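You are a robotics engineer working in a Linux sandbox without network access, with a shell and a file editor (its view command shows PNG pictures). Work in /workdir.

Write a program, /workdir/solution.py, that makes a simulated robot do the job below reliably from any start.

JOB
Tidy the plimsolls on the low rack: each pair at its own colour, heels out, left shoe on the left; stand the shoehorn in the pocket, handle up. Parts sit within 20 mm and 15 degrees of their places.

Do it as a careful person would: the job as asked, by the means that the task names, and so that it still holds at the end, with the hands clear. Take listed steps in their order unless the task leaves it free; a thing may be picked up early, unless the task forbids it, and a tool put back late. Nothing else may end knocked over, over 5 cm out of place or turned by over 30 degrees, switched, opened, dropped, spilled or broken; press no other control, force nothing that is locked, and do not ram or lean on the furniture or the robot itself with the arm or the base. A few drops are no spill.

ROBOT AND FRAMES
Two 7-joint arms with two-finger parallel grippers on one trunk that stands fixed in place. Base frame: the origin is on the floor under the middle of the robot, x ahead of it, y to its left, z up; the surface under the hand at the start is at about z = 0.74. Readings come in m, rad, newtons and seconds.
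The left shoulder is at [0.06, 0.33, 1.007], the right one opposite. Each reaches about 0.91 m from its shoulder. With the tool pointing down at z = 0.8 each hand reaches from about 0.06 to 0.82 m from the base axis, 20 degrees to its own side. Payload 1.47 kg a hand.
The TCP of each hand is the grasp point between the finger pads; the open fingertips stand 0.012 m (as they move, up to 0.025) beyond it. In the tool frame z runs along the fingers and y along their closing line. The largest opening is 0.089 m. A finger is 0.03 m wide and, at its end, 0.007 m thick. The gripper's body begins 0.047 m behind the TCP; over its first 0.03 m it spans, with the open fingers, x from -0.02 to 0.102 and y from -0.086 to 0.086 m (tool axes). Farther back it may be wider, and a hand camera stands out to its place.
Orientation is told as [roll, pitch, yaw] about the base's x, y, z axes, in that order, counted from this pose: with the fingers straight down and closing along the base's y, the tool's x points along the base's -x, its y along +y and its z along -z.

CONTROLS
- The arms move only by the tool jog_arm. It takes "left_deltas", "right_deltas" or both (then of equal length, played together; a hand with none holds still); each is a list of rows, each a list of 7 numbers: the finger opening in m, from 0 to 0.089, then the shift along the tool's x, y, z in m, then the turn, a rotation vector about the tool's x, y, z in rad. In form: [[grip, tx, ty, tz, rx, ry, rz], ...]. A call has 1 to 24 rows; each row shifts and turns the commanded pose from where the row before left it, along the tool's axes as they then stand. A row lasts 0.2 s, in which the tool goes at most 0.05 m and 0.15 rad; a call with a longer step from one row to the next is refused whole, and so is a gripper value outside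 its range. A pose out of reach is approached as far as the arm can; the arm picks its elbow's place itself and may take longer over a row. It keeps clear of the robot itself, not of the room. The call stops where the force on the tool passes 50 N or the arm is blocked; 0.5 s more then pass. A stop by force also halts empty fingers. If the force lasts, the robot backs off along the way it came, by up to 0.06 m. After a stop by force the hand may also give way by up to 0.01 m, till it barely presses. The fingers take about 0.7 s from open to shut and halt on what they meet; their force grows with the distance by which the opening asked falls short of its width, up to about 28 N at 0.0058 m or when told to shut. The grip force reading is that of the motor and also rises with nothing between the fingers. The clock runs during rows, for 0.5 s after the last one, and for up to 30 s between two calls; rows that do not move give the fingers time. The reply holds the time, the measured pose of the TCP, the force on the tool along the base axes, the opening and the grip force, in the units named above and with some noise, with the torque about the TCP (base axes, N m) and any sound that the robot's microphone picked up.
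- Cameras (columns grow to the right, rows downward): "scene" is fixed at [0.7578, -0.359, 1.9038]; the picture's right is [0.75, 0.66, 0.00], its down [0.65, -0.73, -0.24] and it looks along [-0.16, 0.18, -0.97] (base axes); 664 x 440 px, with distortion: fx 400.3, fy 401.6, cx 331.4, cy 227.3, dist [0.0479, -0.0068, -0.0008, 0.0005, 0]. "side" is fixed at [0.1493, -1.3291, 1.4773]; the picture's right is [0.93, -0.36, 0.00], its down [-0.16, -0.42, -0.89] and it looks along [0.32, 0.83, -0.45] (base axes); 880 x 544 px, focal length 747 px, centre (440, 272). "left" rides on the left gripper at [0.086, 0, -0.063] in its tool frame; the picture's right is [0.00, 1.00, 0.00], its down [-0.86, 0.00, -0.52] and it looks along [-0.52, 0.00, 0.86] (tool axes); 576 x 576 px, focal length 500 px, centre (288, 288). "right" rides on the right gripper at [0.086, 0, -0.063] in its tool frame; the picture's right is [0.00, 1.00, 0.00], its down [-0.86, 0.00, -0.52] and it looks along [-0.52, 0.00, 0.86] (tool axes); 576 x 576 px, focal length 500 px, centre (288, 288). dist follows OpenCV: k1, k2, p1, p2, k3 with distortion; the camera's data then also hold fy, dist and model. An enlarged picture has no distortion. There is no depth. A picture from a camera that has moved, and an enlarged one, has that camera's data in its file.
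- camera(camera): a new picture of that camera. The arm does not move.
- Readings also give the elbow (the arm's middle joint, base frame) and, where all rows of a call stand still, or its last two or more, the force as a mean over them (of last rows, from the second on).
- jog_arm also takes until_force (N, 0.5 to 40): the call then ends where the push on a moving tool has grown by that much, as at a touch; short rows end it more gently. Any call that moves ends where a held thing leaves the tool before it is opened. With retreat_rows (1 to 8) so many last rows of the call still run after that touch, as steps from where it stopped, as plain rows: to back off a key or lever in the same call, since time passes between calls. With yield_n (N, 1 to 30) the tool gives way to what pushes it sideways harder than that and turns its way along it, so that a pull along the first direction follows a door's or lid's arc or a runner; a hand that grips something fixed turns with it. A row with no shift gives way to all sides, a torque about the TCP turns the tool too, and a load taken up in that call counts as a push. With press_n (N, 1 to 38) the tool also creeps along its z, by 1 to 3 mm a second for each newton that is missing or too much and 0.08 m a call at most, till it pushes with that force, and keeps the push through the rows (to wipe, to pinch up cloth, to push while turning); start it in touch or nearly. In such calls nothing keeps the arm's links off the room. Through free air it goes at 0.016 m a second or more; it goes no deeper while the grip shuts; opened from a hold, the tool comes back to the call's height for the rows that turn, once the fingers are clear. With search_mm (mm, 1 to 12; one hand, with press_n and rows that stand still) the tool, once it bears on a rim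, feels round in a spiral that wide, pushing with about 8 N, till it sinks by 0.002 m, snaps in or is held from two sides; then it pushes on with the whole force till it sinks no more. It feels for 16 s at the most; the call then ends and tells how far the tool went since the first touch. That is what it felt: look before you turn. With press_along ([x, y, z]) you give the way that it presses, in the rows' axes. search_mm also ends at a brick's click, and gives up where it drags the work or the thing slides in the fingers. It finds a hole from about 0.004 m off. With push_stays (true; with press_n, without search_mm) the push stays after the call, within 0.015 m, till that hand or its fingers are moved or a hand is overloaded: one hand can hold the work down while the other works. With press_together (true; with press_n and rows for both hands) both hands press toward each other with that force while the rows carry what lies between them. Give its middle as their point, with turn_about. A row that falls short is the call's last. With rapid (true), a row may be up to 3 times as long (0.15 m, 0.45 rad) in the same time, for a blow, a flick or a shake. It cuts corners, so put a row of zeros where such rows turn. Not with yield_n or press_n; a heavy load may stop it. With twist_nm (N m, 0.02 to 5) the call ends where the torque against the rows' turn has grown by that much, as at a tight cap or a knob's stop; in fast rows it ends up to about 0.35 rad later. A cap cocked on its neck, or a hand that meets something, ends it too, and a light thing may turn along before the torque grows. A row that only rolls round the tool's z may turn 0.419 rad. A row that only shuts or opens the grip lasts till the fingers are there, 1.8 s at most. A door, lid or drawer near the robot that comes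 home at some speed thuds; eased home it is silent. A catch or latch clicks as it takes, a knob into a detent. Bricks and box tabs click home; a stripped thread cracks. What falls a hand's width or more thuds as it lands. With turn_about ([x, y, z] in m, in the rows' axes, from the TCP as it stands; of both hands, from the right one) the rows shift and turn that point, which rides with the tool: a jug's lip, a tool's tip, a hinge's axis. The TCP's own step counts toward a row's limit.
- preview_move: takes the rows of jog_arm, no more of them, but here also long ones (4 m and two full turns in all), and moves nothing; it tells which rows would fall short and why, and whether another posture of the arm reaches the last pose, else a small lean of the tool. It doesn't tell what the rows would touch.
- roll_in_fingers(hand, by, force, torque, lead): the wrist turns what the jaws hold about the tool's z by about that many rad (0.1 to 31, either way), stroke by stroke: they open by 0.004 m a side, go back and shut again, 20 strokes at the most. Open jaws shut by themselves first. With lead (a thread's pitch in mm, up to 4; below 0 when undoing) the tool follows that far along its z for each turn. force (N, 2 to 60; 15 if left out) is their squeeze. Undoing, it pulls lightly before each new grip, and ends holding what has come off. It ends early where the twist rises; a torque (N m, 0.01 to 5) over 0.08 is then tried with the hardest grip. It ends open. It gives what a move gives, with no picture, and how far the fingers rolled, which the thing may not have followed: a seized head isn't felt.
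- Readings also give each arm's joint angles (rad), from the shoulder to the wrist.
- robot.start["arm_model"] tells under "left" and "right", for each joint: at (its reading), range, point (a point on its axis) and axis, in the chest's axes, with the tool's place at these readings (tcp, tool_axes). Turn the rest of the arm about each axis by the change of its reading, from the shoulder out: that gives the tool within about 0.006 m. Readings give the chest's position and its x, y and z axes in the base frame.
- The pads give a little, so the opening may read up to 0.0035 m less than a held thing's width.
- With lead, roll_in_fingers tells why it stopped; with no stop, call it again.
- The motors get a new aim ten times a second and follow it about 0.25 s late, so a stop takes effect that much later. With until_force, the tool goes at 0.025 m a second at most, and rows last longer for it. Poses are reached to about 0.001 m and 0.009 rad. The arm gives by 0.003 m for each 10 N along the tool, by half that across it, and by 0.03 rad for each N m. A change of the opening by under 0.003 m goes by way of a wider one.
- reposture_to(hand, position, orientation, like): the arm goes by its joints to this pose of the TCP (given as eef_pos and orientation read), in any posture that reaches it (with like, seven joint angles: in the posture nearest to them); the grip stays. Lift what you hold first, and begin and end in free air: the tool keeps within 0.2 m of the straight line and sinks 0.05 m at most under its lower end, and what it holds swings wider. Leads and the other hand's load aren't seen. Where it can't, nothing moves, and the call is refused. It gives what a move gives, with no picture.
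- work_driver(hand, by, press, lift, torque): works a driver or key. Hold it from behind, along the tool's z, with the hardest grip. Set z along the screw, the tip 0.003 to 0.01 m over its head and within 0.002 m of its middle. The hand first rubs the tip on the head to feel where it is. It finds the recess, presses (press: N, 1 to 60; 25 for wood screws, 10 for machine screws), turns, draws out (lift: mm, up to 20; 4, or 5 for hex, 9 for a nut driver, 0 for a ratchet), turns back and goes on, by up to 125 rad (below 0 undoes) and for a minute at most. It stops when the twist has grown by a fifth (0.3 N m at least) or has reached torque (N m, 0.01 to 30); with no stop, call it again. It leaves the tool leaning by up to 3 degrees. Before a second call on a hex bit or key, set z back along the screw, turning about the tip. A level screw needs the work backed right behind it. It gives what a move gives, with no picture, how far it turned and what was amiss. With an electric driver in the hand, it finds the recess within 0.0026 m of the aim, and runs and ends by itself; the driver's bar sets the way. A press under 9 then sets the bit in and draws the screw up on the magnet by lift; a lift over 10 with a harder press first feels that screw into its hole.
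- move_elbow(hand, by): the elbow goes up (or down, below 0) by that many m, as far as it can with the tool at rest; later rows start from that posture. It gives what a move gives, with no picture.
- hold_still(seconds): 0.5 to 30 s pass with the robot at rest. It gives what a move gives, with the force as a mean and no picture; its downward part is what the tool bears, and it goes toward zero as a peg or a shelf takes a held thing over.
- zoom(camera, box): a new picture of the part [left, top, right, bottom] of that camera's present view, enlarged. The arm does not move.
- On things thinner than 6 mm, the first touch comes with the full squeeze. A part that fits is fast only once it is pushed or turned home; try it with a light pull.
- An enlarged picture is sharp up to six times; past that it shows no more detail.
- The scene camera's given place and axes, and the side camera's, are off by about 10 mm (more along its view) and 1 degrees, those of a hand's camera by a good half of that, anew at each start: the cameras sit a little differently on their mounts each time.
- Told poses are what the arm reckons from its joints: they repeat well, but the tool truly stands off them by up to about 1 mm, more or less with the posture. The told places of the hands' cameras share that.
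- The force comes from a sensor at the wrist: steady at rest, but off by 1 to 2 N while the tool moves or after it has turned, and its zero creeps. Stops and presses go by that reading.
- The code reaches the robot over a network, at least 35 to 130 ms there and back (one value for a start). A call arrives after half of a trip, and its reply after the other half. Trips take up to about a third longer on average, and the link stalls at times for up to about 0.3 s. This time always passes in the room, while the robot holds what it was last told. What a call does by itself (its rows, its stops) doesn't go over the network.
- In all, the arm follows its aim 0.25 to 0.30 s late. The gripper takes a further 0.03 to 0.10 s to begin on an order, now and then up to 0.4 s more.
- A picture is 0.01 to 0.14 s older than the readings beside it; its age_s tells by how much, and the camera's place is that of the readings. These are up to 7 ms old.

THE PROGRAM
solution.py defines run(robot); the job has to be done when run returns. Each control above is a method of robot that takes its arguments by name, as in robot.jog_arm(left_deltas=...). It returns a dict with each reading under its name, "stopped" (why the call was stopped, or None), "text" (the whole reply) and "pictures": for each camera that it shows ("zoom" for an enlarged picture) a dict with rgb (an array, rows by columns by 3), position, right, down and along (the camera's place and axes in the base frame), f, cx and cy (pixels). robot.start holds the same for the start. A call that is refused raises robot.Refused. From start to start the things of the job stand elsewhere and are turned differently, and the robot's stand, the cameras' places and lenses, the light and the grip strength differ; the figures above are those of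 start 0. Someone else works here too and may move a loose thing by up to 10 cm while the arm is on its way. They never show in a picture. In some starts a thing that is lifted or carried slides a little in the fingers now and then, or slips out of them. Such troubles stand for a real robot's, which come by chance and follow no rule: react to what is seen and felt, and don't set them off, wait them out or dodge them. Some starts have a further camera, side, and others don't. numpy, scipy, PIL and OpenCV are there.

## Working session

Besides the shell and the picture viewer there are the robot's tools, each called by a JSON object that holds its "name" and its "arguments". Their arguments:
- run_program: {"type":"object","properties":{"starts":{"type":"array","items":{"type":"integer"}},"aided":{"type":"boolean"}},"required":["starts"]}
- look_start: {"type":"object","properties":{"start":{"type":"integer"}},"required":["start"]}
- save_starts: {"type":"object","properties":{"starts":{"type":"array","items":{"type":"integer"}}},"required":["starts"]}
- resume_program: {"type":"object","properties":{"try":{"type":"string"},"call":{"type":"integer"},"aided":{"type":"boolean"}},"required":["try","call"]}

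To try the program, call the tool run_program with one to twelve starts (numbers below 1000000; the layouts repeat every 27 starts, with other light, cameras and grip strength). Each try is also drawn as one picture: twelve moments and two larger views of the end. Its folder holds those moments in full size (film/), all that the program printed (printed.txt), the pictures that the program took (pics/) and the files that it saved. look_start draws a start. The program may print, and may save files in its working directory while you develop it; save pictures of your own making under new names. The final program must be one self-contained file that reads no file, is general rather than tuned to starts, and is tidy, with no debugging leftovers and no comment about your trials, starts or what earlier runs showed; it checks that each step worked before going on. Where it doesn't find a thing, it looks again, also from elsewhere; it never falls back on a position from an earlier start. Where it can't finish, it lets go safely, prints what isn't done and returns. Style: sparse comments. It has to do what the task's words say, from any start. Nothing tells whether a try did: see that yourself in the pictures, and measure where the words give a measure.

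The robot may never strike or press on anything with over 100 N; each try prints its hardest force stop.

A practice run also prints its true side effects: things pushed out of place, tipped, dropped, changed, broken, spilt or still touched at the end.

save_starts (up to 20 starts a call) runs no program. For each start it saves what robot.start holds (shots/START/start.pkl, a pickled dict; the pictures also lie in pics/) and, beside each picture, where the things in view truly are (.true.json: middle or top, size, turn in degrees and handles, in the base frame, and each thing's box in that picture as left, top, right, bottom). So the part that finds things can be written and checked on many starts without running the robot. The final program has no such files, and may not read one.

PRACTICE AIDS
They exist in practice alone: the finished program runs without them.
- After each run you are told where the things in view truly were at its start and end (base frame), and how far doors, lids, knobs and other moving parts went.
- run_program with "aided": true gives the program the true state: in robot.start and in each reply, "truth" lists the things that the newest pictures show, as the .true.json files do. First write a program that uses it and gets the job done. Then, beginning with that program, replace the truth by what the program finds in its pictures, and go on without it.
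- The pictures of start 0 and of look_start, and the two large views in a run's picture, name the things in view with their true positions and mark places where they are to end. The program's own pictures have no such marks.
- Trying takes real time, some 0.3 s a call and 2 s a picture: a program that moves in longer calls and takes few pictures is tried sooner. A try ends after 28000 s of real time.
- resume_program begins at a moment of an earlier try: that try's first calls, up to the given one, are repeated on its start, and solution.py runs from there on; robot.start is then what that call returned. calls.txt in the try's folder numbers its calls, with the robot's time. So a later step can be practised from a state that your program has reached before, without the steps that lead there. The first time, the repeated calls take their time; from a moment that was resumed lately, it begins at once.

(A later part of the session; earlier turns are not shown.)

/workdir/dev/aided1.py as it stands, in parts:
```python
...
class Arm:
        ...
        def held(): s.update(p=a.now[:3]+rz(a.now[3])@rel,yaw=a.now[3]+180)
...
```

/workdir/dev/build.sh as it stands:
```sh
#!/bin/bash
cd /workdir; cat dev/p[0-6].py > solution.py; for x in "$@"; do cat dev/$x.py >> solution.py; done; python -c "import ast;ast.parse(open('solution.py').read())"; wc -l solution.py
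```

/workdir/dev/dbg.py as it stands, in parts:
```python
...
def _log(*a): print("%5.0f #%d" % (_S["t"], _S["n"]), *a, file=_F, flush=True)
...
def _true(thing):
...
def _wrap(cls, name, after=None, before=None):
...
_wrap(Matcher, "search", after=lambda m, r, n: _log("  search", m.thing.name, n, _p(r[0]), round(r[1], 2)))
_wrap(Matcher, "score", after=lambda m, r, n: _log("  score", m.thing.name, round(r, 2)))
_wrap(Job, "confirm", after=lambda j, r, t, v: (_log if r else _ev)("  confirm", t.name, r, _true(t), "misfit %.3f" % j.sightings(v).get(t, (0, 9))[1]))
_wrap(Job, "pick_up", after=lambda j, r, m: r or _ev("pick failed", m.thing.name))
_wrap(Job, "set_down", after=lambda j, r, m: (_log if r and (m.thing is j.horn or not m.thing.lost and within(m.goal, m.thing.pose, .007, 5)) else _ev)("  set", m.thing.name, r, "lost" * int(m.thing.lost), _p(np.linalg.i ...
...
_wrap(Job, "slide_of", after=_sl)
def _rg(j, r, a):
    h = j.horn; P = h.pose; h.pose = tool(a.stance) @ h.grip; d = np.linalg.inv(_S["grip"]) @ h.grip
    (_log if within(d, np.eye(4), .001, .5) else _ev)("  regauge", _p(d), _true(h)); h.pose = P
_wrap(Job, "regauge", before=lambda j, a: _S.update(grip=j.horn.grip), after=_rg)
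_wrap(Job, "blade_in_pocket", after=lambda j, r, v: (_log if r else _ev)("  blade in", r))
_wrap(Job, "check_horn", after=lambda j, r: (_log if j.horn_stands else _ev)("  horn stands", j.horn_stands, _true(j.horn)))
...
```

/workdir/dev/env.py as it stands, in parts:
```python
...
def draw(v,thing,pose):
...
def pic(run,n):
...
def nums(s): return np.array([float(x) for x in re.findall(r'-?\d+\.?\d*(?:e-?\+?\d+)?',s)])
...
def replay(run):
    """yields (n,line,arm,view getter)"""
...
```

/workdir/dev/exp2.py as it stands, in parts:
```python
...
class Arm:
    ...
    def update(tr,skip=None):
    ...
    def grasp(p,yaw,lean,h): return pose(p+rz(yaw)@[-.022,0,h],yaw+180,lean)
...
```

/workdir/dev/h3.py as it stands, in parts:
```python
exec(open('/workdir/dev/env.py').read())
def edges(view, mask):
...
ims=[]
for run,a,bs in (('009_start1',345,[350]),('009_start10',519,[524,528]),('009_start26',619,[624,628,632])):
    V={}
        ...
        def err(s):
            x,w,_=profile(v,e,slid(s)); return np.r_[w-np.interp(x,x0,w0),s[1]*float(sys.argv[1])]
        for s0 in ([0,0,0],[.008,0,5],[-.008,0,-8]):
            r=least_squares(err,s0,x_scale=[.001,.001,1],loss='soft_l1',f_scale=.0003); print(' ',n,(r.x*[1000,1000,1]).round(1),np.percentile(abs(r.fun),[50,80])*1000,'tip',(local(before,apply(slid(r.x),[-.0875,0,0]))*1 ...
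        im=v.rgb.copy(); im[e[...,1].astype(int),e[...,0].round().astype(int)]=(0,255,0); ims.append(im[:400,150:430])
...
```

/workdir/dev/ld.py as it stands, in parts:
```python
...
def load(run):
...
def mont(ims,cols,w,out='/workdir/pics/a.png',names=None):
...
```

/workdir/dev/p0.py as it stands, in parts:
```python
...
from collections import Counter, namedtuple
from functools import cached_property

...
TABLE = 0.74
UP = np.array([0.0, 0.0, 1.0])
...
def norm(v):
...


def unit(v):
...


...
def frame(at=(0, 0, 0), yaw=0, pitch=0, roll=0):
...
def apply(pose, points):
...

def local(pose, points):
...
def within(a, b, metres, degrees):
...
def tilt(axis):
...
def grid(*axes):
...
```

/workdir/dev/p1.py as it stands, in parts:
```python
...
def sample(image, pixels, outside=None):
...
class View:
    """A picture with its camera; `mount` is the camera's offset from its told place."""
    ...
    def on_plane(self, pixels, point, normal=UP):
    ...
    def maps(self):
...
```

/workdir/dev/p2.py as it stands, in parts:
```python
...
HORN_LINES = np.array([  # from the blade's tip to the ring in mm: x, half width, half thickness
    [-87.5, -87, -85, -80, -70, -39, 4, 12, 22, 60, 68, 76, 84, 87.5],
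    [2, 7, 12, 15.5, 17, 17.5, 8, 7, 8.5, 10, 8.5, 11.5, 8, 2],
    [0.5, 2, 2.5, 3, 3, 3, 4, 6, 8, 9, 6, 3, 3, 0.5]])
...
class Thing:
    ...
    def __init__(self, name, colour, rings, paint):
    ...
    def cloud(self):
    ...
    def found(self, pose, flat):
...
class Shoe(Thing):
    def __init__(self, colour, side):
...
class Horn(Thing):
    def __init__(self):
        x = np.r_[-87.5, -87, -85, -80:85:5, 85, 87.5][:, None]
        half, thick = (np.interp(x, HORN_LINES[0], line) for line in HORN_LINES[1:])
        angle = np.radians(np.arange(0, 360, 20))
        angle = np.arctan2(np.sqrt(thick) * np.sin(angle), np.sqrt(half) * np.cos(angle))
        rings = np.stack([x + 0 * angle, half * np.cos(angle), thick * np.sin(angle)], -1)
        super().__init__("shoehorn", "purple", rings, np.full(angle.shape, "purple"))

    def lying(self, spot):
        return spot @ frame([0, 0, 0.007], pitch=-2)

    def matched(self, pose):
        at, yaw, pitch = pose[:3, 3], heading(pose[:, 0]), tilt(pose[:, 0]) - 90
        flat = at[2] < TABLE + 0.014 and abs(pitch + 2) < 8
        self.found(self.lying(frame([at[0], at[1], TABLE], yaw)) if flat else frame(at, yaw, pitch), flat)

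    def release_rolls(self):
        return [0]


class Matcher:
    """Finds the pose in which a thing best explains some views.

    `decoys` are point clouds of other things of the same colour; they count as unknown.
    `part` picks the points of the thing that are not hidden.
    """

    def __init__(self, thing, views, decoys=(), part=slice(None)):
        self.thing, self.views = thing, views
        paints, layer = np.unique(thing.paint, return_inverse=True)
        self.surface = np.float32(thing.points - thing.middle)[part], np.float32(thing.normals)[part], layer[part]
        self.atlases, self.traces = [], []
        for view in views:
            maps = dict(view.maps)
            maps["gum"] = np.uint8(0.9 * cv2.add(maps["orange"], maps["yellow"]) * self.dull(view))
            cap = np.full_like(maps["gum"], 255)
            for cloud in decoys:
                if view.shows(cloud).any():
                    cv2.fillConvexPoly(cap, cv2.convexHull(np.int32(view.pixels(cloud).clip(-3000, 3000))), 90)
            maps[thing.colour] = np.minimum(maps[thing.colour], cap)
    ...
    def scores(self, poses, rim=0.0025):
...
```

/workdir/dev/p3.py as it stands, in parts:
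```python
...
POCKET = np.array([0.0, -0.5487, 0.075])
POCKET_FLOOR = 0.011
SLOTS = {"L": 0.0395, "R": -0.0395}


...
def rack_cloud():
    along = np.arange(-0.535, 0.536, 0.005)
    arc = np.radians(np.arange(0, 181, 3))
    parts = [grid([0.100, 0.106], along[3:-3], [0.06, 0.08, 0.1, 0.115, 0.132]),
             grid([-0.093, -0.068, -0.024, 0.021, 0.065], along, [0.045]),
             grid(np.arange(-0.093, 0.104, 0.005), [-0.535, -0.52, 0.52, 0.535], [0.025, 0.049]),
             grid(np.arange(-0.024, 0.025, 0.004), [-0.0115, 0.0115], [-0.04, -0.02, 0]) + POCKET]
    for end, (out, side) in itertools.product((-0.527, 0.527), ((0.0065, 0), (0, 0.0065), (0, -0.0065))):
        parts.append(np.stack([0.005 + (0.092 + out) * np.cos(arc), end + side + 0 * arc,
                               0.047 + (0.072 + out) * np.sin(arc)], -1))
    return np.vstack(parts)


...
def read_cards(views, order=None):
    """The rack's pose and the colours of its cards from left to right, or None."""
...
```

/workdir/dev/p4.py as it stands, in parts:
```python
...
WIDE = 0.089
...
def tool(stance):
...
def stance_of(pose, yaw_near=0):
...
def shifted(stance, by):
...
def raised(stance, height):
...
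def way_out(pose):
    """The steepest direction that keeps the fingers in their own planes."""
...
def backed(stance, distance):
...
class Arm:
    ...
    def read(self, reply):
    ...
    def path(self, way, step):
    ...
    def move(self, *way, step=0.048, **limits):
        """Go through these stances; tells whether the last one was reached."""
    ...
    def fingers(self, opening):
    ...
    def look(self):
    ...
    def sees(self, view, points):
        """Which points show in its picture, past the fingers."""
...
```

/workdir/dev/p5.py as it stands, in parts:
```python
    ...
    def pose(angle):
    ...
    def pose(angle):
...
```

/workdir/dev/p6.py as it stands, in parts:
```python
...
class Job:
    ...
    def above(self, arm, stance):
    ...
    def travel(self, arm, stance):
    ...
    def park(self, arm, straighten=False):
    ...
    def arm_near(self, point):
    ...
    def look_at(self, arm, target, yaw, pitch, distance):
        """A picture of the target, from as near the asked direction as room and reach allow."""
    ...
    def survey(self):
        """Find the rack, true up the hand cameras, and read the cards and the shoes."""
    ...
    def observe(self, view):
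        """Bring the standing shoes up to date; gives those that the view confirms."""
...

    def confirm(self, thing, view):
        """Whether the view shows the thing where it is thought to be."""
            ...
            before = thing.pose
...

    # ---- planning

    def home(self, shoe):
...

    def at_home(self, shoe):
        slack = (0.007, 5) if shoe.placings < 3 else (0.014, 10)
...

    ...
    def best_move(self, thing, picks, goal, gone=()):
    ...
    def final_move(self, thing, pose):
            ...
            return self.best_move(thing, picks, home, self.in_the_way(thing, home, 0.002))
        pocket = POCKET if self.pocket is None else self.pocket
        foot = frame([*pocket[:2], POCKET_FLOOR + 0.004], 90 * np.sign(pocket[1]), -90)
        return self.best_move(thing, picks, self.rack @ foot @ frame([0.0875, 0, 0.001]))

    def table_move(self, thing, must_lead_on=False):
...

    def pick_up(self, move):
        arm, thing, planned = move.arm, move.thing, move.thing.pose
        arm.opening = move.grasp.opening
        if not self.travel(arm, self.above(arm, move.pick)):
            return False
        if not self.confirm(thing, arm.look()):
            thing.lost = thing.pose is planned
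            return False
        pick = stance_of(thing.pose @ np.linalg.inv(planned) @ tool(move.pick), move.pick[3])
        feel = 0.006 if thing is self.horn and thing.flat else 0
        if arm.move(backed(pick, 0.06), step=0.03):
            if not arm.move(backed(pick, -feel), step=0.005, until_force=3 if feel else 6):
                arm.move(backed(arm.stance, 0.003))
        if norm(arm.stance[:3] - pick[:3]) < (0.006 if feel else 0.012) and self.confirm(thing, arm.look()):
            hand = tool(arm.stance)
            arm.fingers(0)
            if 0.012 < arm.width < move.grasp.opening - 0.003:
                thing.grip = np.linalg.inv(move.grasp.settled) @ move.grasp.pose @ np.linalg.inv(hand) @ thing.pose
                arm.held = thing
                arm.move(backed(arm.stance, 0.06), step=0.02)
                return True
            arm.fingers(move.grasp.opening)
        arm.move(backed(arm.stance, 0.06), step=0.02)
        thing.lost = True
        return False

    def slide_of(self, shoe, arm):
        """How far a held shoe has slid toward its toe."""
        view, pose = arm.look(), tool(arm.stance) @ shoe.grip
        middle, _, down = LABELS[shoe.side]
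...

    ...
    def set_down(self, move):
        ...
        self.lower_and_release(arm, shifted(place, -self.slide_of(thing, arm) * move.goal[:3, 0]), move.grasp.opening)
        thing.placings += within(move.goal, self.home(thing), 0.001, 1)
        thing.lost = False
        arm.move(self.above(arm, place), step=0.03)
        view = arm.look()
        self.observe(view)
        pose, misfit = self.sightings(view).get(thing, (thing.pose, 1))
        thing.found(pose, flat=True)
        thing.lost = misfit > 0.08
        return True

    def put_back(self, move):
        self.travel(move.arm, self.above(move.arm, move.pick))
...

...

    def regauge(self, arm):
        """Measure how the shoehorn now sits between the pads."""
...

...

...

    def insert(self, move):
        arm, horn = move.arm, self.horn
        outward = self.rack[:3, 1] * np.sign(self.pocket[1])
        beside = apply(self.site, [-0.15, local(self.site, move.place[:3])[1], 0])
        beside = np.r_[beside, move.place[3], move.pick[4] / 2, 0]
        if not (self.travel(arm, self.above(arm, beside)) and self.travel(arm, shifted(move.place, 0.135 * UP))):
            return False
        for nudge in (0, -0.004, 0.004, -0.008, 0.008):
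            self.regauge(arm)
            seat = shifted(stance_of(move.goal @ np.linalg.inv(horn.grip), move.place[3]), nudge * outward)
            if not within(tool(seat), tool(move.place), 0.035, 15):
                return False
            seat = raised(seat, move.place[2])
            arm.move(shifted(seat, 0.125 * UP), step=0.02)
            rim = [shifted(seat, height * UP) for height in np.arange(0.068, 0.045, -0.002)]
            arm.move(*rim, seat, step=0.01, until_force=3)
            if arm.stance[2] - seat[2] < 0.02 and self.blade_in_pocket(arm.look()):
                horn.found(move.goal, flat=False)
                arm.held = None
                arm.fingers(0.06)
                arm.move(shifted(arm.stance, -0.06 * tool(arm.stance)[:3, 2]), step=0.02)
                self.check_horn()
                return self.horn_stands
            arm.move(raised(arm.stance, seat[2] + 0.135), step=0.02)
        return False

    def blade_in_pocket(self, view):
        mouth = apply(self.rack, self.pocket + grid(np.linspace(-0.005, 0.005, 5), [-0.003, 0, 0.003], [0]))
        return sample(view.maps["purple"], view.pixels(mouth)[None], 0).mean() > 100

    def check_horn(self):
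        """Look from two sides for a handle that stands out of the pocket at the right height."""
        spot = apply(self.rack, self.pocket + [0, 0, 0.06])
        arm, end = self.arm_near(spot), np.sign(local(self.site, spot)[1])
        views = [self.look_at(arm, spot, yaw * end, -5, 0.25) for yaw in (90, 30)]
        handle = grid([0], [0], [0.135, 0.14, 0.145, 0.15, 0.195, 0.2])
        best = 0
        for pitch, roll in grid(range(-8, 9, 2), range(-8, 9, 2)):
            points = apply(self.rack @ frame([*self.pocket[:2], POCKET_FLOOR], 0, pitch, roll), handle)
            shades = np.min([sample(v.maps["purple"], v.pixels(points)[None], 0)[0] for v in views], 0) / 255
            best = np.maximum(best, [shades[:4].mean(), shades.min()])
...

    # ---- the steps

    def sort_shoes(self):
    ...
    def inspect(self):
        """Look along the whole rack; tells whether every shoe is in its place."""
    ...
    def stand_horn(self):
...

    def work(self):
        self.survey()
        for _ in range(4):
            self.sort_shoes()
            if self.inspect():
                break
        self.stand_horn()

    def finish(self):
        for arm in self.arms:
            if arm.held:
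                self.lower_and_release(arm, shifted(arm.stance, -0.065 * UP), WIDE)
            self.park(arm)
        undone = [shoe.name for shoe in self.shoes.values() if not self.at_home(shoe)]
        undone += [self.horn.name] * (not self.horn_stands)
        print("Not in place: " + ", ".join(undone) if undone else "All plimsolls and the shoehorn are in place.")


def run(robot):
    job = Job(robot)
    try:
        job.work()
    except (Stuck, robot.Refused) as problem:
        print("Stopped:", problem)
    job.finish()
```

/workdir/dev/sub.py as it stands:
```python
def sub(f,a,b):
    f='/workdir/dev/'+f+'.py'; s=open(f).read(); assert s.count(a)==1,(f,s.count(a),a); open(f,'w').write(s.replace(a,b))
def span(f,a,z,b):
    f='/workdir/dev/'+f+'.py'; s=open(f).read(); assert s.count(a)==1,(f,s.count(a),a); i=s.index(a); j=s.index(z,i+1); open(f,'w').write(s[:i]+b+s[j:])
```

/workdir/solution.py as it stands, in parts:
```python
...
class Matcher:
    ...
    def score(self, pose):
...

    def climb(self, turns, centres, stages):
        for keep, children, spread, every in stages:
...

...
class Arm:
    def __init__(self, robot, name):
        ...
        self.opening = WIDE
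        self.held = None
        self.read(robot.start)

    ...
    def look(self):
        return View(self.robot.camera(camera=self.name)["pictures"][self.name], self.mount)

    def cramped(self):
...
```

View /workdir/pics/a.png

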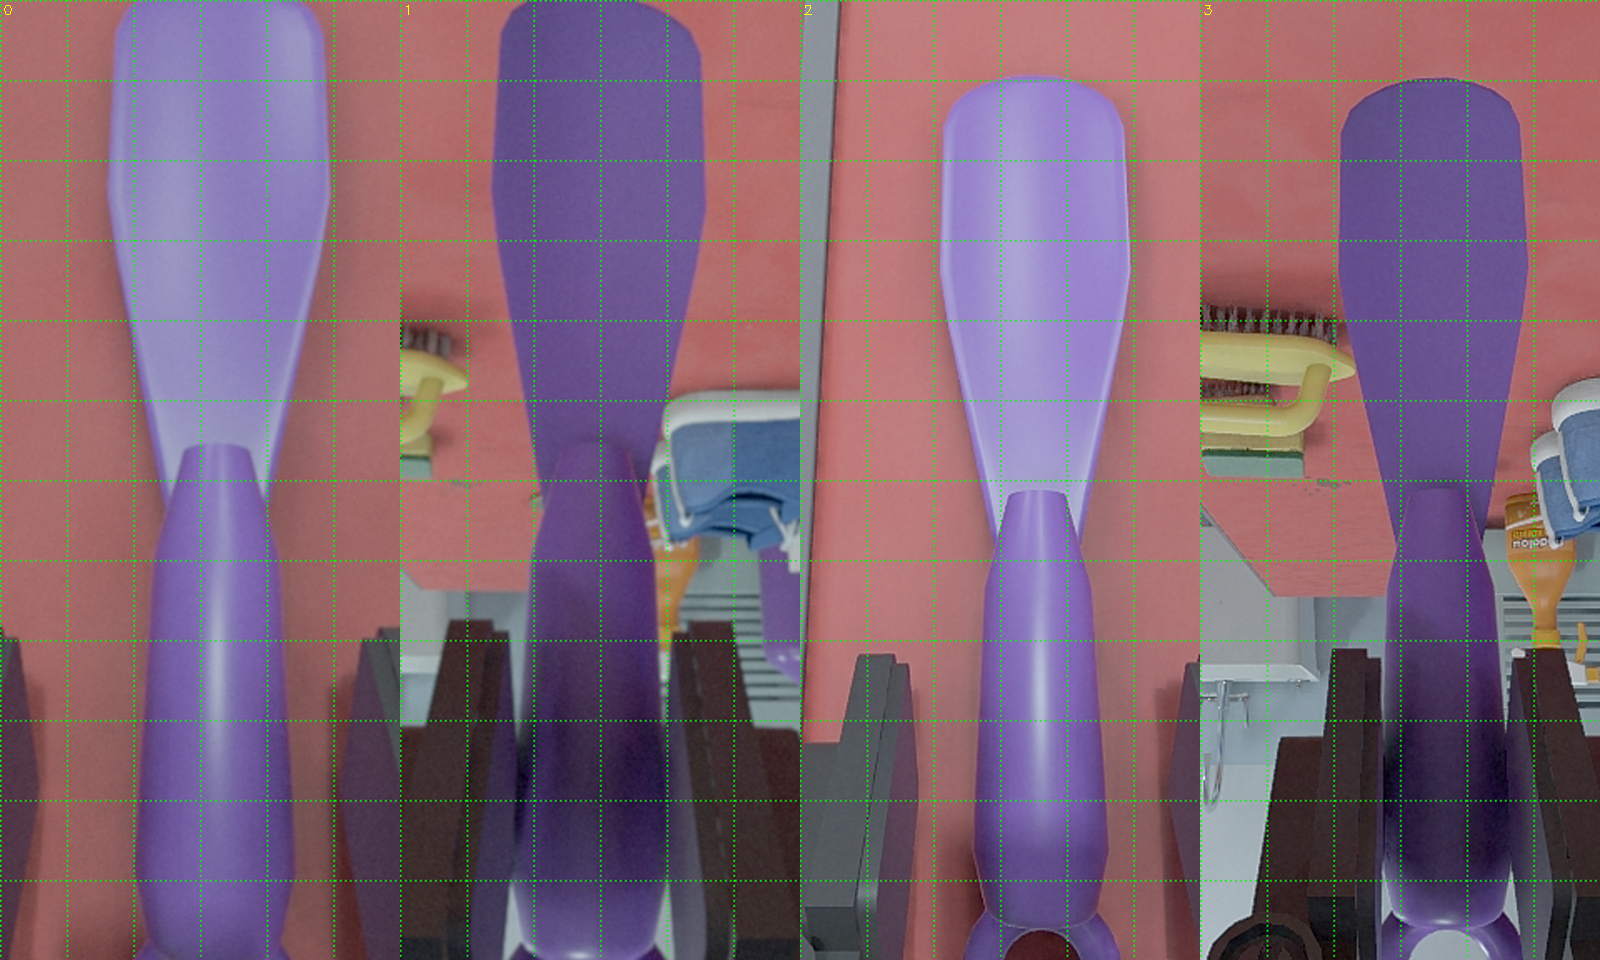

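```bash
cd /workdir && python3 - <<'E'
s=open('dev/h3.py').read()
s=s.replace('np.r_[w-np.interp(x,x0,w0),s[1]*float(sys.argv[1])]','np.r_[w*(1+s[3])-np.interp(x,x0,w0),np.repeat([s[1]*float(sys.argv[1]),s[3]*float(sys.argv[2])],20)]').replace('([0,0,0],[.008,0,5],[-.008,0,-8])','([0,0,0,0],[.015,0,15,0],[-.015,0,-15,0])').replace('[.001,.001,1]','[.001,.001,1,.01]').replace('[1000,1000,1]','[1000,1000,1,100]')
open('dev/h3.py','w').write(s)
E
python3 dev/h3.py 0.05 0.002 | grep -E '^  (350|524|624)'
cat > dev/h4.py <<'E'
exec(open('/workdir/dev/env.py').read())
ims=[]
for run,ns in (('009_start1',(358,360)),('009_start10',(536,538)),('009_start26',(640,642))):
    for n,l,arm,gv in replay(run):
        if l.startswith('SURVEY'): x=nums(l); rack=frame(x[:3],x[3])
        if 'pocket [' in l: pocket=nums(l)/1000
        if n==ns[1]: mount=arm.mount
        if 'blade in' in l: st=arm.stance
    V=[View(pic(run,n),mount) for n in ns]
    S=[]
    for n,l,arm,gv in replay(run):
        if l.startswith('SURVEY'): mounts=dict(zip('lr',nums(l[l.index('[array'):l.index('lost')]).reshape(2,6)/1000))
    for f in sorted(glob.glob(f'/workdir/runs/{run}/pics/*t.png'))[2:14]:
        d=json.load(open(f[:-3]+'json')); d['rgb']=cv2.imread(f)[...,::-1].copy(); S.append(View(d,mounts[f.split('_')[-1][0]]))
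    rack=read_cards(S)[0]
    h=Horn(); m=Matcher(h,V,part=h.points[:,0]>0.03)
    for dz in (0,-.011,.01,.02,.035):
        G=grid([-.004,0,.004],range(-12,13,1),range(-6,7,1))
        poses=[rack@frame([*pocket[:2],POCKET_FLOOR+dz],90*np.sign(pocket[1]),-90)@frame([0,0,o],y,p)@frame([.0875,0,0]) for o,p,y in G]
        s=m.scores(poses); print(run,dz,s.max().round(2),G[s.argmax()])
        if dz==0: ims+=[draw(v,h,poses[s.argmax()]) for v in V]
mont(ims,6,330)
E
python3 dev/h4.py
```

```text
  350 [-0.9 -2.2  0.  -1. ] [0.0729 0.1332] tip [-88.4  -0.   -2.1]
  350 [-0.9 -2.2  0.  -1. ] [0.0729 0.1332] tip [-88.4   0.   -2.1]
  350 [-0.9 -2.2  0.  -1. ] [0.0729 0.1332] tip [-88.4   0.   -2.1]
  524 [-1.2 -2.3 -0.9  0.9] [0.0937 0.1739] tip [-88.7  -0.   -4.6]
  524 [-1.2 -2.3 -0.9  0.9] [0.0938 0.1738] tip [-88.7  -0.   -4.6]
  524 [-1.2 -2.3 -0.9  0.9] [0.0937 0.1739] tip [-88.7   0.   -4.6]
  624 [-0.4  0.5 -0.8  0.1] [0.0577 0.1342] tip [-87.9   0.   -1.5]
  624 [-0.4  0.5 -0.8  0.1] [0.0577 0.1342] tip [-87.9   0.   -1.5]
  624 [-0.4  0.5 -0.8  0.1] [0.0577 0.1342] tip [-87.9   0.   -1.5]
009_start1 0 0.9 [ 0.004 -1.     0.   ]
009_start1 -0.011 0.81 [-0.004 -4.     0.   ]
009_start1 0.01 0.67 [-0.004 -5.    -1.   ]
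009_start1 0.02 0.55 [-0.004 -5.    -1.   ]
009_start1 0.035 0.38 [  0.004 -12.     -1.   ]
009_start10 0 0.65 [ 0.004 -4.    -2.   ]
009_start10 -0.011 0.62 [ 0.004 -5.    -2.   ]
009_start10 0.01 0.7 [ 0.004 -2.    -1.   ]
009_start10 0.02 0.71 [ 0.004  0.    -1.   ]
009_start10 0.035 0.73 [ 0.004  3.    -1.   ]
009_start26 0 0.91 [0. 7. 0.]
009_start26 -0.011 0.81 [0. 6. 0.]
009_start26 0.01 0.63 [0.004 9.    0.   ]
009_start26 0.02 0.53 [0.004 9.    0.   ]
009_start26 0.035 0.35 [-0.004  1.     6.   ]
```

View /workdir/pics/a.png

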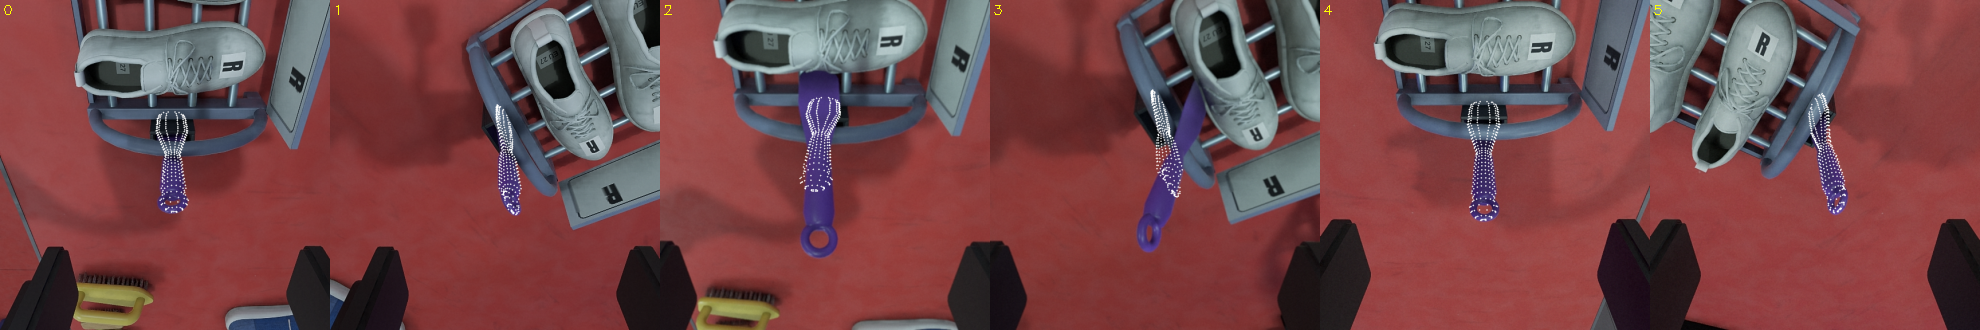

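```bash
cd /workdir && python3 - <<'E'
import sys; sys.path.insert(0,'dev')
from sub import *
sub('p2','''class Matcher:''','''def blade_edges(view, mask):
    """Left and right edge of the shoehorn between the fingers, in each row of the picture above them."""
    mask = mask[:345]
    middle = 200 + int(np.convolve(mask[150:, 200:376].sum(0), np.hanning(60), "same").argmax())
    left, right = np.argmin(mask[:, middle::-1], 1), np.argmin(mask[:, middle:], 1)
    rows = np.flatnonzero(np.minimum(left, right) > 10)
    if len(rows) < 60:
        return None
    rough = np.stack([np.c_[middle - left[rows], rows], np.c_[middle + right[rows], rows]])
    offsets = np.arange(-3, 4)
    steps = norm(np.diff([np.float32(sample(view.rgb, rough + [d, 0])) for d in offsets], axis=0)) ** 2 + 0.1
    return rough + np.tensordot(offsets[1:] - 0.5, steps / steps.sum(0), 1)[..., None] * [1, 0]


def blade_widths(view, edges, pose):
    """Places along a shoehorn in that pose, and how wide it seems at each."""
    left, right = local(pose, view.on_plane(edges, pose[:3, 3], pose[:3, 2]))
    return (left + right)[:, 0] / 2, abs(left - right)[:, 1]


class Matcher:''')
sub('p2','''        super().__init__("shoehorn", "purple", rings, np.full(angle.shape, "purple"))
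''','''        super().__init__("shoehorn", "purple", rings, np.full(angle.shape, "purple"))
        self.widths = HORN_LINES[0] / 1000, HORN_LINES[1] / 500

    def measure(self, view):
        """Note its outline as it lies on the table between the fingers."""
        edges = blade_edges(view, view.maps["red"] < 100)
        if edges is not None:
            along, widths = blade_widths(view, edges, self.pose)
            plausible = abs(widths - np.interp(along * 1000, *HORN_LINES[:2]) / 500) < 0.008
            if plausible.mean() > 0.8:
                self.widths = along[plausible], widths[plausible]

    def regauge(self, view, hand):
        """Correct its grip where the outline shows that it has slid between the pads."""
        edges = blade_edges(view, view.maps["purple"] > 127)
        if edges is None:
            return False

        def slid(s):
            return self.grip @ frame([0.055 + s[0], 0, s[1]], pitch=s[2]) @ frame([-0.055, 0, 0])

        def errors(s):
            along, widths = blade_widths(view, edges, hand @ slid(s))
            return np.r_[widths * (1 + s[3]) - np.interp(along, *self.widths), [s[1] / 20, s[3] / 500] * 20]

        fit = min((least_squares(errors, [0, 0, pitch, 0], x_scale=[0.001, 0.001, 1, 0.01],
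                                 loss="soft_l1", f_scale=0.0003) for pitch in (0, -20, 20)), key=lambda f: f.cost)
        if np.median(abs(fit.fun)) > 0.001:
            return False
        if norm(apply(slid(fit.x), self.points[0]) - apply(self.grip, self.points[0])) > 0.0055:
            self.grip = slid(fit.x)
        return True
''')
span('p6','    def confirm(self','    # ---- planning','''    def confirm(self, thing, arm):
        """Whether the arm's camera shows the thing where it is thought to be."""
        view, before = arm.look(), thing.pose
        if thing is self.horn:
            thing.measure(view)
        elif thing in self.observe(view):
            return within(before, thing.pose, 0.010, 8)
        part = arm.sees(view, thing.cloud())
        if part.sum() < 40:
            return True
        shifts = grid(*[np.linspace(-0.024, 0.024, 13)] * 2, [0])
        scores = Matcher(thing, [view], part=part).scores([frame(shift) @ thing.pose for shift in shifts])
        lenience = 0.05 * min(thing.misses, 3)
        return scores[norm(shifts) < 0.0095].max() + lenience >= max(scores.max(), 0.47)

''')
span('p6','    def pick_up(self','    def slide_of','''    def pick_up(self, move):
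        arm, thing, planned = move.arm, move.thing, move.thing.pose
        arm.opening = move.grasp.opening
        if not self.travel(arm, self.above(arm, move.pick)):
            return False
        if not self.confirm(thing, arm):
            thing.lost = thing.pose is planned
            return False
        pick = stance_of(thing.pose @ np.linalg.inv(planned) @ tool(move.pick), move.pick[3])
        feel = 0.006 if thing is self.horn and thing.flat else 0
        if arm.move(backed(pick, 0.06), step=0.03):
            if not arm.move(backed(pick, -feel), step=0.004, until_force=3 if feel else 6):
                arm.move(backed(arm.stance, 0.001 if feel else 0.003))
        if norm(arm.stance[:3] - pick[:3]) < (0.006 if feel else 0.012) and self.confirm(thing, arm):
            hand = tool(arm.stance)
            arm.fingers(0)
            if 0.012 < arm.width < move.grasp.opening - 0.003:
                thing.grip = np.linalg.inv(move.grasp.settled) @ move.grasp.pose @ np.linalg.inv(hand) @ thing.pose
                arm.held = thing
                if feel and tilt(way_out(hand)) > 8:  # a slanted pinch is weak: drag it into the open first
                    arm.move(shifted(arm.stance, 0.03 * unit(way_out(hand) * [1, 1, 0.05])), step=0.006)
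                arm.move(backed(arm.stance, 0.06), step=0.02)
                return True
            arm.fingers(move.grasp.opening)
        arm.move(backed(arm.stance, 0.06), step=0.02)
        thing.lost = True
        return False

''')
span('p6','        thing.placings += within','    def put_back','''        thing.placings += within(move.goal, self.home(thing), 0.001, 1)
        if tilt(move.goal[:, 2]) < 5:
            thing.found(move.goal, flat=True)
            arm.move(self.above(arm, place), step=0.03)
            thing.lost = not self.confirm(thing, arm) and thing.pose is move.goal
        return True

''')
span('p6','    def regauge(self','    # ---- the steps','''    def insert(self, move):
        arm, horn = move.arm, self.horn
        outward = self.rack[:3, 1] * np.sign(self.pocket[1])
        beside = apply(self.site, [-0.15, local(self.site, move.place[:3])[1], 0])
        beside = np.r_[beside, move.place[3], move.pick[4] / 2, 0]
        if not (self.travel(arm, self.above(arm, beside)) and self.travel(arm, shifted(move.place, 0.135 * UP))):
            return False
        for nudge in (0, 0.004, -0.004, 0.008, -0.008):
            if not horn.regauge(arm.look(), tool(arm.stance)):
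                return False
            seat = shifted(stance_of(move.goal @ np.linalg.inv(horn.grip), move.place[3]), nudge * outward)
            if not within(tool(seat), tool(move.place), 0.035, 15):
                return False
            seat = raised(seat, move.place[2])
            arm.move(shifted(seat, 0.125 * UP), step=0.02)
            rim = [shifted(seat, height * UP) for height in np.arange(0.068, 0.045, -0.002)]
            if arm.move(*rim, shifted(seat, 0.025 * UP), step=0.01, until_force=3) and self.blade_in_pocket(arm.look()):
                arm.move(seat, step=0.005, until_force=3)
                horn.found(move.goal, flat=False)
                arm.held = None
                arm.fingers(0.06)
                arm.move(shifted(arm.stance, -0.06 * tool(arm.stance)[:3, 2]), step=0.02)
                self.check_horn()
                return self.horn_stands
            arm.move(raised(arm.stance, seat[2] + 0.135), step=0.02)
        return False

    def blade_in_pocket(self, view):
        """The blade must show in the pocket's mouth, and pass behind the rack's hoop."""
        across = grid(np.linspace(-0.004, 0.004, 5), [-0.002, 0, 0.002], [0])
        hoop = [self.pocket[0], HOOP[0] * np.sign(self.pocket[1]), HOOP[1]]
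        pixels = view.pixels(apply(self.rack, [self.pocket + across, hoop + across]))
        in_mouth, on_hoop = sample(view.maps["purple"], pixels, 0).mean(1)
        return in_mouth > 80 and on_hoop < 200

    def check_horn(self):
        """Look from two sides for a handle that stands out of the pocket at the right height."""
        spot = apply(self.rack, self.pocket + [0, 0, 0.06])
        arm, end = self.arm_near(spot), np.sign(local(self.site, spot)[1])
        views = [self.look_at(arm, spot, yaw * end, -5, 0.25) for yaw in (90, 30)]
        matcher = Matcher(self.horn, views, part=self.horn.points[:, 0] > 0.03)
        leans = grid([-0.004, 0, 0.004], range(-6, 7), range(-12, 13))
        seated, proud = (matcher.scores([self.in_pocket(lift, *lean) for lean in leans]).max() for lift in (0, 0.02))
        self.horn_stands = seated > max(proud, 0.68)
        self.horn.lost = not self.horn_stands

''')
sub('p6','''        pocket = POCKET if self.pocket is None else self.pocket
        foot = frame([*pocket[:2], POCKET_FLOOR + 0.004], 90 * np.sign(pocket[1]), -90)
        return self.best_move(thing, picks, self.rack @ foot @ frame([0.0875, 0, 0.001]))
''','''        return self.best_move(thing, picks, self.in_pocket(0.004, 0.001))
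''')
sub('p6','''    def at_home(self''','''    def in_pocket(self, lift, aside, yaw=0, pitch=0):
        pocket = POCKET if self.pocket is None else self.pocket
        foot = frame([*pocket[:2], POCKET_FLOOR + lift], 90 * np.sign(pocket[1]), -90)
        return self.rack @ foot @ frame([0, 0, aside], yaw, pitch) @ frame([0.0875, 0, 0])

    def at_home(self''')
sub('p3','''POCKET_FLOOR = 0.011
''','''POCKET_FLOOR = 0.011
HOOP = np.array([0.527, 0.119])  # distance from the middle and height
''')
sub('p3','itertools.product((-0.527, 0.527),','itertools.product((-HOOP[0], HOOP[0]),')
sub('p3','0.047 + (0.072 + out)','0.047 + (HOOP[1] - 0.047 + out)')
span('p6','    def work(self','        undone = [shoe','''    def work(self):
        self.survey()
        for _ in range(3):
            for _ in range(3):
                self.sort_shoes()
                if self.inspect():
                    break
            self.stand_horn()
            if self.inspect() and self.horn_stands:
                return

    def let_go(self, arm):
        """Set down what the hand holds on whatever lies below it."""
        with suppress(Slipped):
            arm.move(shifted(arm.stance, UP * (TABLE - arm.stance[2])), step=0.01, until_force=4)
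        arm.held.lost, arm.held = True, None
        arm.fingers(min(arm.width + 0.03, WIDE))

    def finish(self):
        for arm in self.arms:
            with suppress(self.robot.Refused):
                if arm.held:
                    self.let_go(arm)
                self.park(arm)
''')
sub('p0','from functools','from contextlib import suppress\nfrom functools')
span('dbg','_wrap(Job, "confirm"','_wrap(Job, "pick_up"','''_wrap(Matcher, "scores", after=lambda m, r, n: _S.update(sc="mid %.2f max %.2f@%d" % (r[len(r) // 2], r.max(), r.argmax())) or len(r) > 500 and _log("   scores", _S["sc"]))
_wrap(Job, "confirm", before=lambda *a: _S.update(sc="label"), after=lambda j, r, t, a: (_log if r else _ev)("  confirm", t.name, r, _true(t), _S["sc"]))
''')
span('dbg','def _rg(','_wrap(Job, "blade_in','''def _rg(h, r, v, hand):
    P = h.pose; h.pose = hand @ h.grip; d = np.linalg.inv(_S["grip"]) @ h.grip
    (_log if r and within(d, np.eye(4), .001, .5) else _ev)("  regauge", r, _p(d), _true(h)); h.pose = P
_wrap(Horn, "regauge", before=lambda h, *a: _S.update(grip=h.grip), after=_rg)
''')
E
grep -n "def score\b\|\.score(" dev/p*.py; cat dev/g7.py; time python3 dev/g7.py $(seq 0 26) 2>&1 | cut -c1-150 | tail -30
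```

```text
dev/p2.py:226:    def score(self, pose):
# planner dry run on the true layouts
from env import *
class Rb: pass
def mk(s):
    r=Rb(); r.start=pickle.load(open(f'/workdir/shots/{s}/start.pkl','rb')); tr=json.load(open(f'/workdir/shots/{s}/pics/000_scene.true.json'))['things']
    j=Job(r); j.set_rack(true_rack(tr)); j.order=list(COLOURS); j.depth=.24
    for i,t in enumerate([t for t in tr if t['name'].endswith('plimsoll')]): j.shoes[t['name'].split()[0],'LR'[i%2]].found(frame([*t['centre'][:2],.785],t['yaw']),True)
    import glob
    h=[t for f in glob.glob(f'/workdir/shots/{s}/pics/*true.json') for t in json.load(open(f))['things'] if t['name']=='shoehorn']
    if h: j.horn.matched(frame(h[0]['centre'],h[0]['yaw']))
    return j
if __name__=='__main__':
  for s in map(int,sys.argv[1:]):
    j=mk(s); t0=time.time(); out=[]; cs=[]
    for n in range(40):
        m=j.next_shoe_move()
        if not m: break
        m.thing.pose=m.goal; j.active=m.arm; out.append(m.arm.name[0]+('_' if m.goal[2,3]<.76 else '')); cs.append(m.cost)
    print(s,n,all(map(j.at_home,j.shoes.values())),''.join(out),round(max(cs)),round(time.time()-t0),end=' horn ')
    h=j.horn
    if h.pose is None: print(); continue
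    print(local(j.site,h.pose[:3,3])[:2].round(3),round(heading(h.pose[:,0])),end=' ')
    for n in range(4):
        m=j.final_move(h,h.pose)
        if m: print('final',m.arm.name,m.grasp.key,round(m.cost)); break
        m=j.table_move(h)
        if not m: print('NONE'); break
        h.pose=m.goal; print('relay',m.arm.name,m.grasp.key,round(m.cost),local(j.site,h.pose[:3,3])[:2].round(2),round(heading(h.pose[:,0])),end=' ')
0 16 True r_rrrrlll_lll_llr_rr 342 16 horn [-0.193 -0.299] -70 relay right (0.032, 0, 0, 0) 77 [-0.17 -0.3 ] -89 final right (0.058, 0, 48, 0) 133
1 16 True r_rrrrlll_lll_llr_rr 413 12 horn [-0.203 -0.235] -90 final right (0.058, 0, 48, 0) 133
2 16 True r_rrrrlll_lll_llr_rr 341 10 horn [-0.241 -0.211] -91 final right (0.058, 0, 48, 0) 117
3 16 True r_rrrllll_lll_llr_rr 491 8 horn [-0.183 -0.259] -99 final right (0.058, 0, 48, 0) 138
4 16 True r_rrrllll_lll_llr_rr 431 10 horn [-0.17  -0.339] -98 final right (0.058, 0, 48, 0) 124
5 16 True r_rrrllll_lll_llr_rr 352 12 horn [-0.197 -0.405] -80 final right (0.058, 0, 48, 0) 132
6 16 True r_rrrllll_lll_llr_rr 341 12 horn [-0.159 -0.248] -75 relay right (0.032, 0, -25, 0) 126 [-0.17 -0.3 ] -90 final right (0.058, 0, 48, 0) 115
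7 16 True r_rrrrlll_lll_llr_rr 342 12 horn [-0.15  -0.242] -101 final right (0.058, 0, 48, 0) 121
8 16 True r_rrrllll_lll_llr_rr 342 13 horn [-0.195 -0.276] -86 final right (0.058, 0, 48, 0) 117
9 16 True r_rrrrlll_lll_llr_rr 481 15 horn [-0.169 -0.199] -78 relay right (0.032, 0, 0, 0) 128 [-0.18 -0.2 ] -93 final right (0.058, 0, 48, 0) 135
10 21 True r_l_rl_l_lll_lll_lll_llr_ll_lr 516 31 horn [-0.193 -0.415] -80 final right (0.058, 0, 48, 0) 205
11 19 True r_l_rrl_lll_lll_lll_lrr_rr 508 25 horn [-0.171 -0.395] -119 final right (0.058, 0, 48, 0) 134
12 19 True r_l_rrl_lll_lll_lll_lrr_rr 518 24 horn [-0.157 -0.417] -80 relay right (0.032, 0, 0, 12) 158 [-0.18 -0.45] -90 final right (0.058, 0, 48, 0
13 17 True r_lrl_rllll_lll_llr_rl 489 14 horn [-0.156 -0.314] -100 final right (0.058, 0, 48, 0) 120
14 16 True r_rrrrlll_lll_llr_rr 340 12 horn [-0.197 -0.211] -98 final right (0.058, 0, 48, 0) 116
15 16 True r_rrrllll_lll_llr_rr 353 16 horn [-0.21  -0.317] -83 final right (0.058, 0, 48, 0) 123
16 16 True r_rrrrlll_lll_llr_rr 336 15 horn [-0.19  -0.166] -79 final right (0.058, 0, 48, 0) 135
17 19 True r_l_lrl_lll_lll_lll_lrr_rr 497 27 horn [-0.213 -0.351] -95 final right (0.058, 0, 48, 0) 125
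18 16 True r_rrrllll_lll_llr_rr 458 12 horn [-0.147 -0.308] -92 relay right (0.032, 0, 0, 0) 128 [-0.18 -0.35] -92 final right (0.058, 0, 48, 0) 126
19 16 True r_rrrrlll_lll_llr_rr 558 13 horn [-0.201 -0.253] -105 final right (0.058, 0, 48, 0) 145
20 16 True r_rrrllll_lll_llr_rr 361 12 horn [-0.199 -0.173] -96 final right (0.058, 0, 48, 0) 124
21 16 True r_rrrrlll_lll_llr_rr 345 12 horn [-0.145 -0.315] -88 relay right (0.032, 0, 0, 0) 88 [-0.18 -0.35] -90 final right (0.058, 0, 48, 0) 124
22 19 True r_r_llll_rr_rll_lll_llr_rr 501 18 horn [-0.17  -0.287] -82 final right (0.058, 0, 42, 0) 268
23 19 True r_l_rrl_lll_lll_lll_lrr_rr 514 25 horn [-0.16  -0.321] -105 final right (0.058, 0, 48, 0) 136
24 21 True r_l_l_lll_lll_llr_ll_rl_lrr_rr 519 32 horn [-0.174 -0.324] -79 relay right (0.032, 0, 0, 0) 88 [-0.18 -0.35] -94 final right (0.058, 0, 48,
25 17 True l_llr_lrrrr_rrr_rrl_ll 542 14 horn [-0.204 -0.14 ] -97 relay right (0.032, 0, 0, 0) 159 [-0.2 -0. ] 90 final left (0.058, 0, 48, 0) 130
26 17 True l_rrl_llllr_rlr_rrl_ll 587 16 horn [-0.151 -0.436] -92 relay right (0.032, 0, 0, 22) 224 [-0.2 -0.1] -91 final left (0.058, 0, 48, 0) 242
real	7m42.538s
user	7m38.389s
sys	0m0.371s
```

```bash
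cd /workdir && python3 - <<'E'
import sys; sys.path.insert(0,'dev')
from sub import *
span('p2','    def score(self','    def climb','')
span('dbg','_wrap(Matcher, "score",','_wrap(Matcher, "scores"','')
sub('p6','''        if thing is self.horn:
            thing.measure(view)
        elif thing in self.observe(view):''','''        if thing in self.observe(view):''')
sub('p6','''                arm.held = thing
''','''                arm.held = thing
                if thing is self.horn:
                    thing.measure(arm.view)
''')
sub('p4','''        return View(self.robot.camera(camera=self.name)["pictures"][self.name], self.mount)
''','''        self.view = View(self.robot.camera(camera=self.name)["pictures"][self.name], self.mount)
        return self.view
''')
sub('p4','self.held = None','self.held = self.view = None')
sub('p2','''        self.widths = HORN_LINES[0] / 1000, HORN_LINES[1] / 500
''','''        self.widths = None
''')
sub('p2','''        edges = blade_edges(view, view.maps["red"] < 100)
''','''        self.widths = HORN_LINES[0] / 1000, HORN_LINES[1] / 500
        edges = blade_edges(view, view.maps["red"] < 100)
''')
sub('p2','np.interp(along * 1000, *HORN_LINES[:2]) / 500','np.interp(along, *self.widths)')
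E
dev/build.sh dbg; python3 -m pyflakes solution.py 2>&1 | head -5
```

```text
1503 solution.py
python3.13: No module named pyflakes
```

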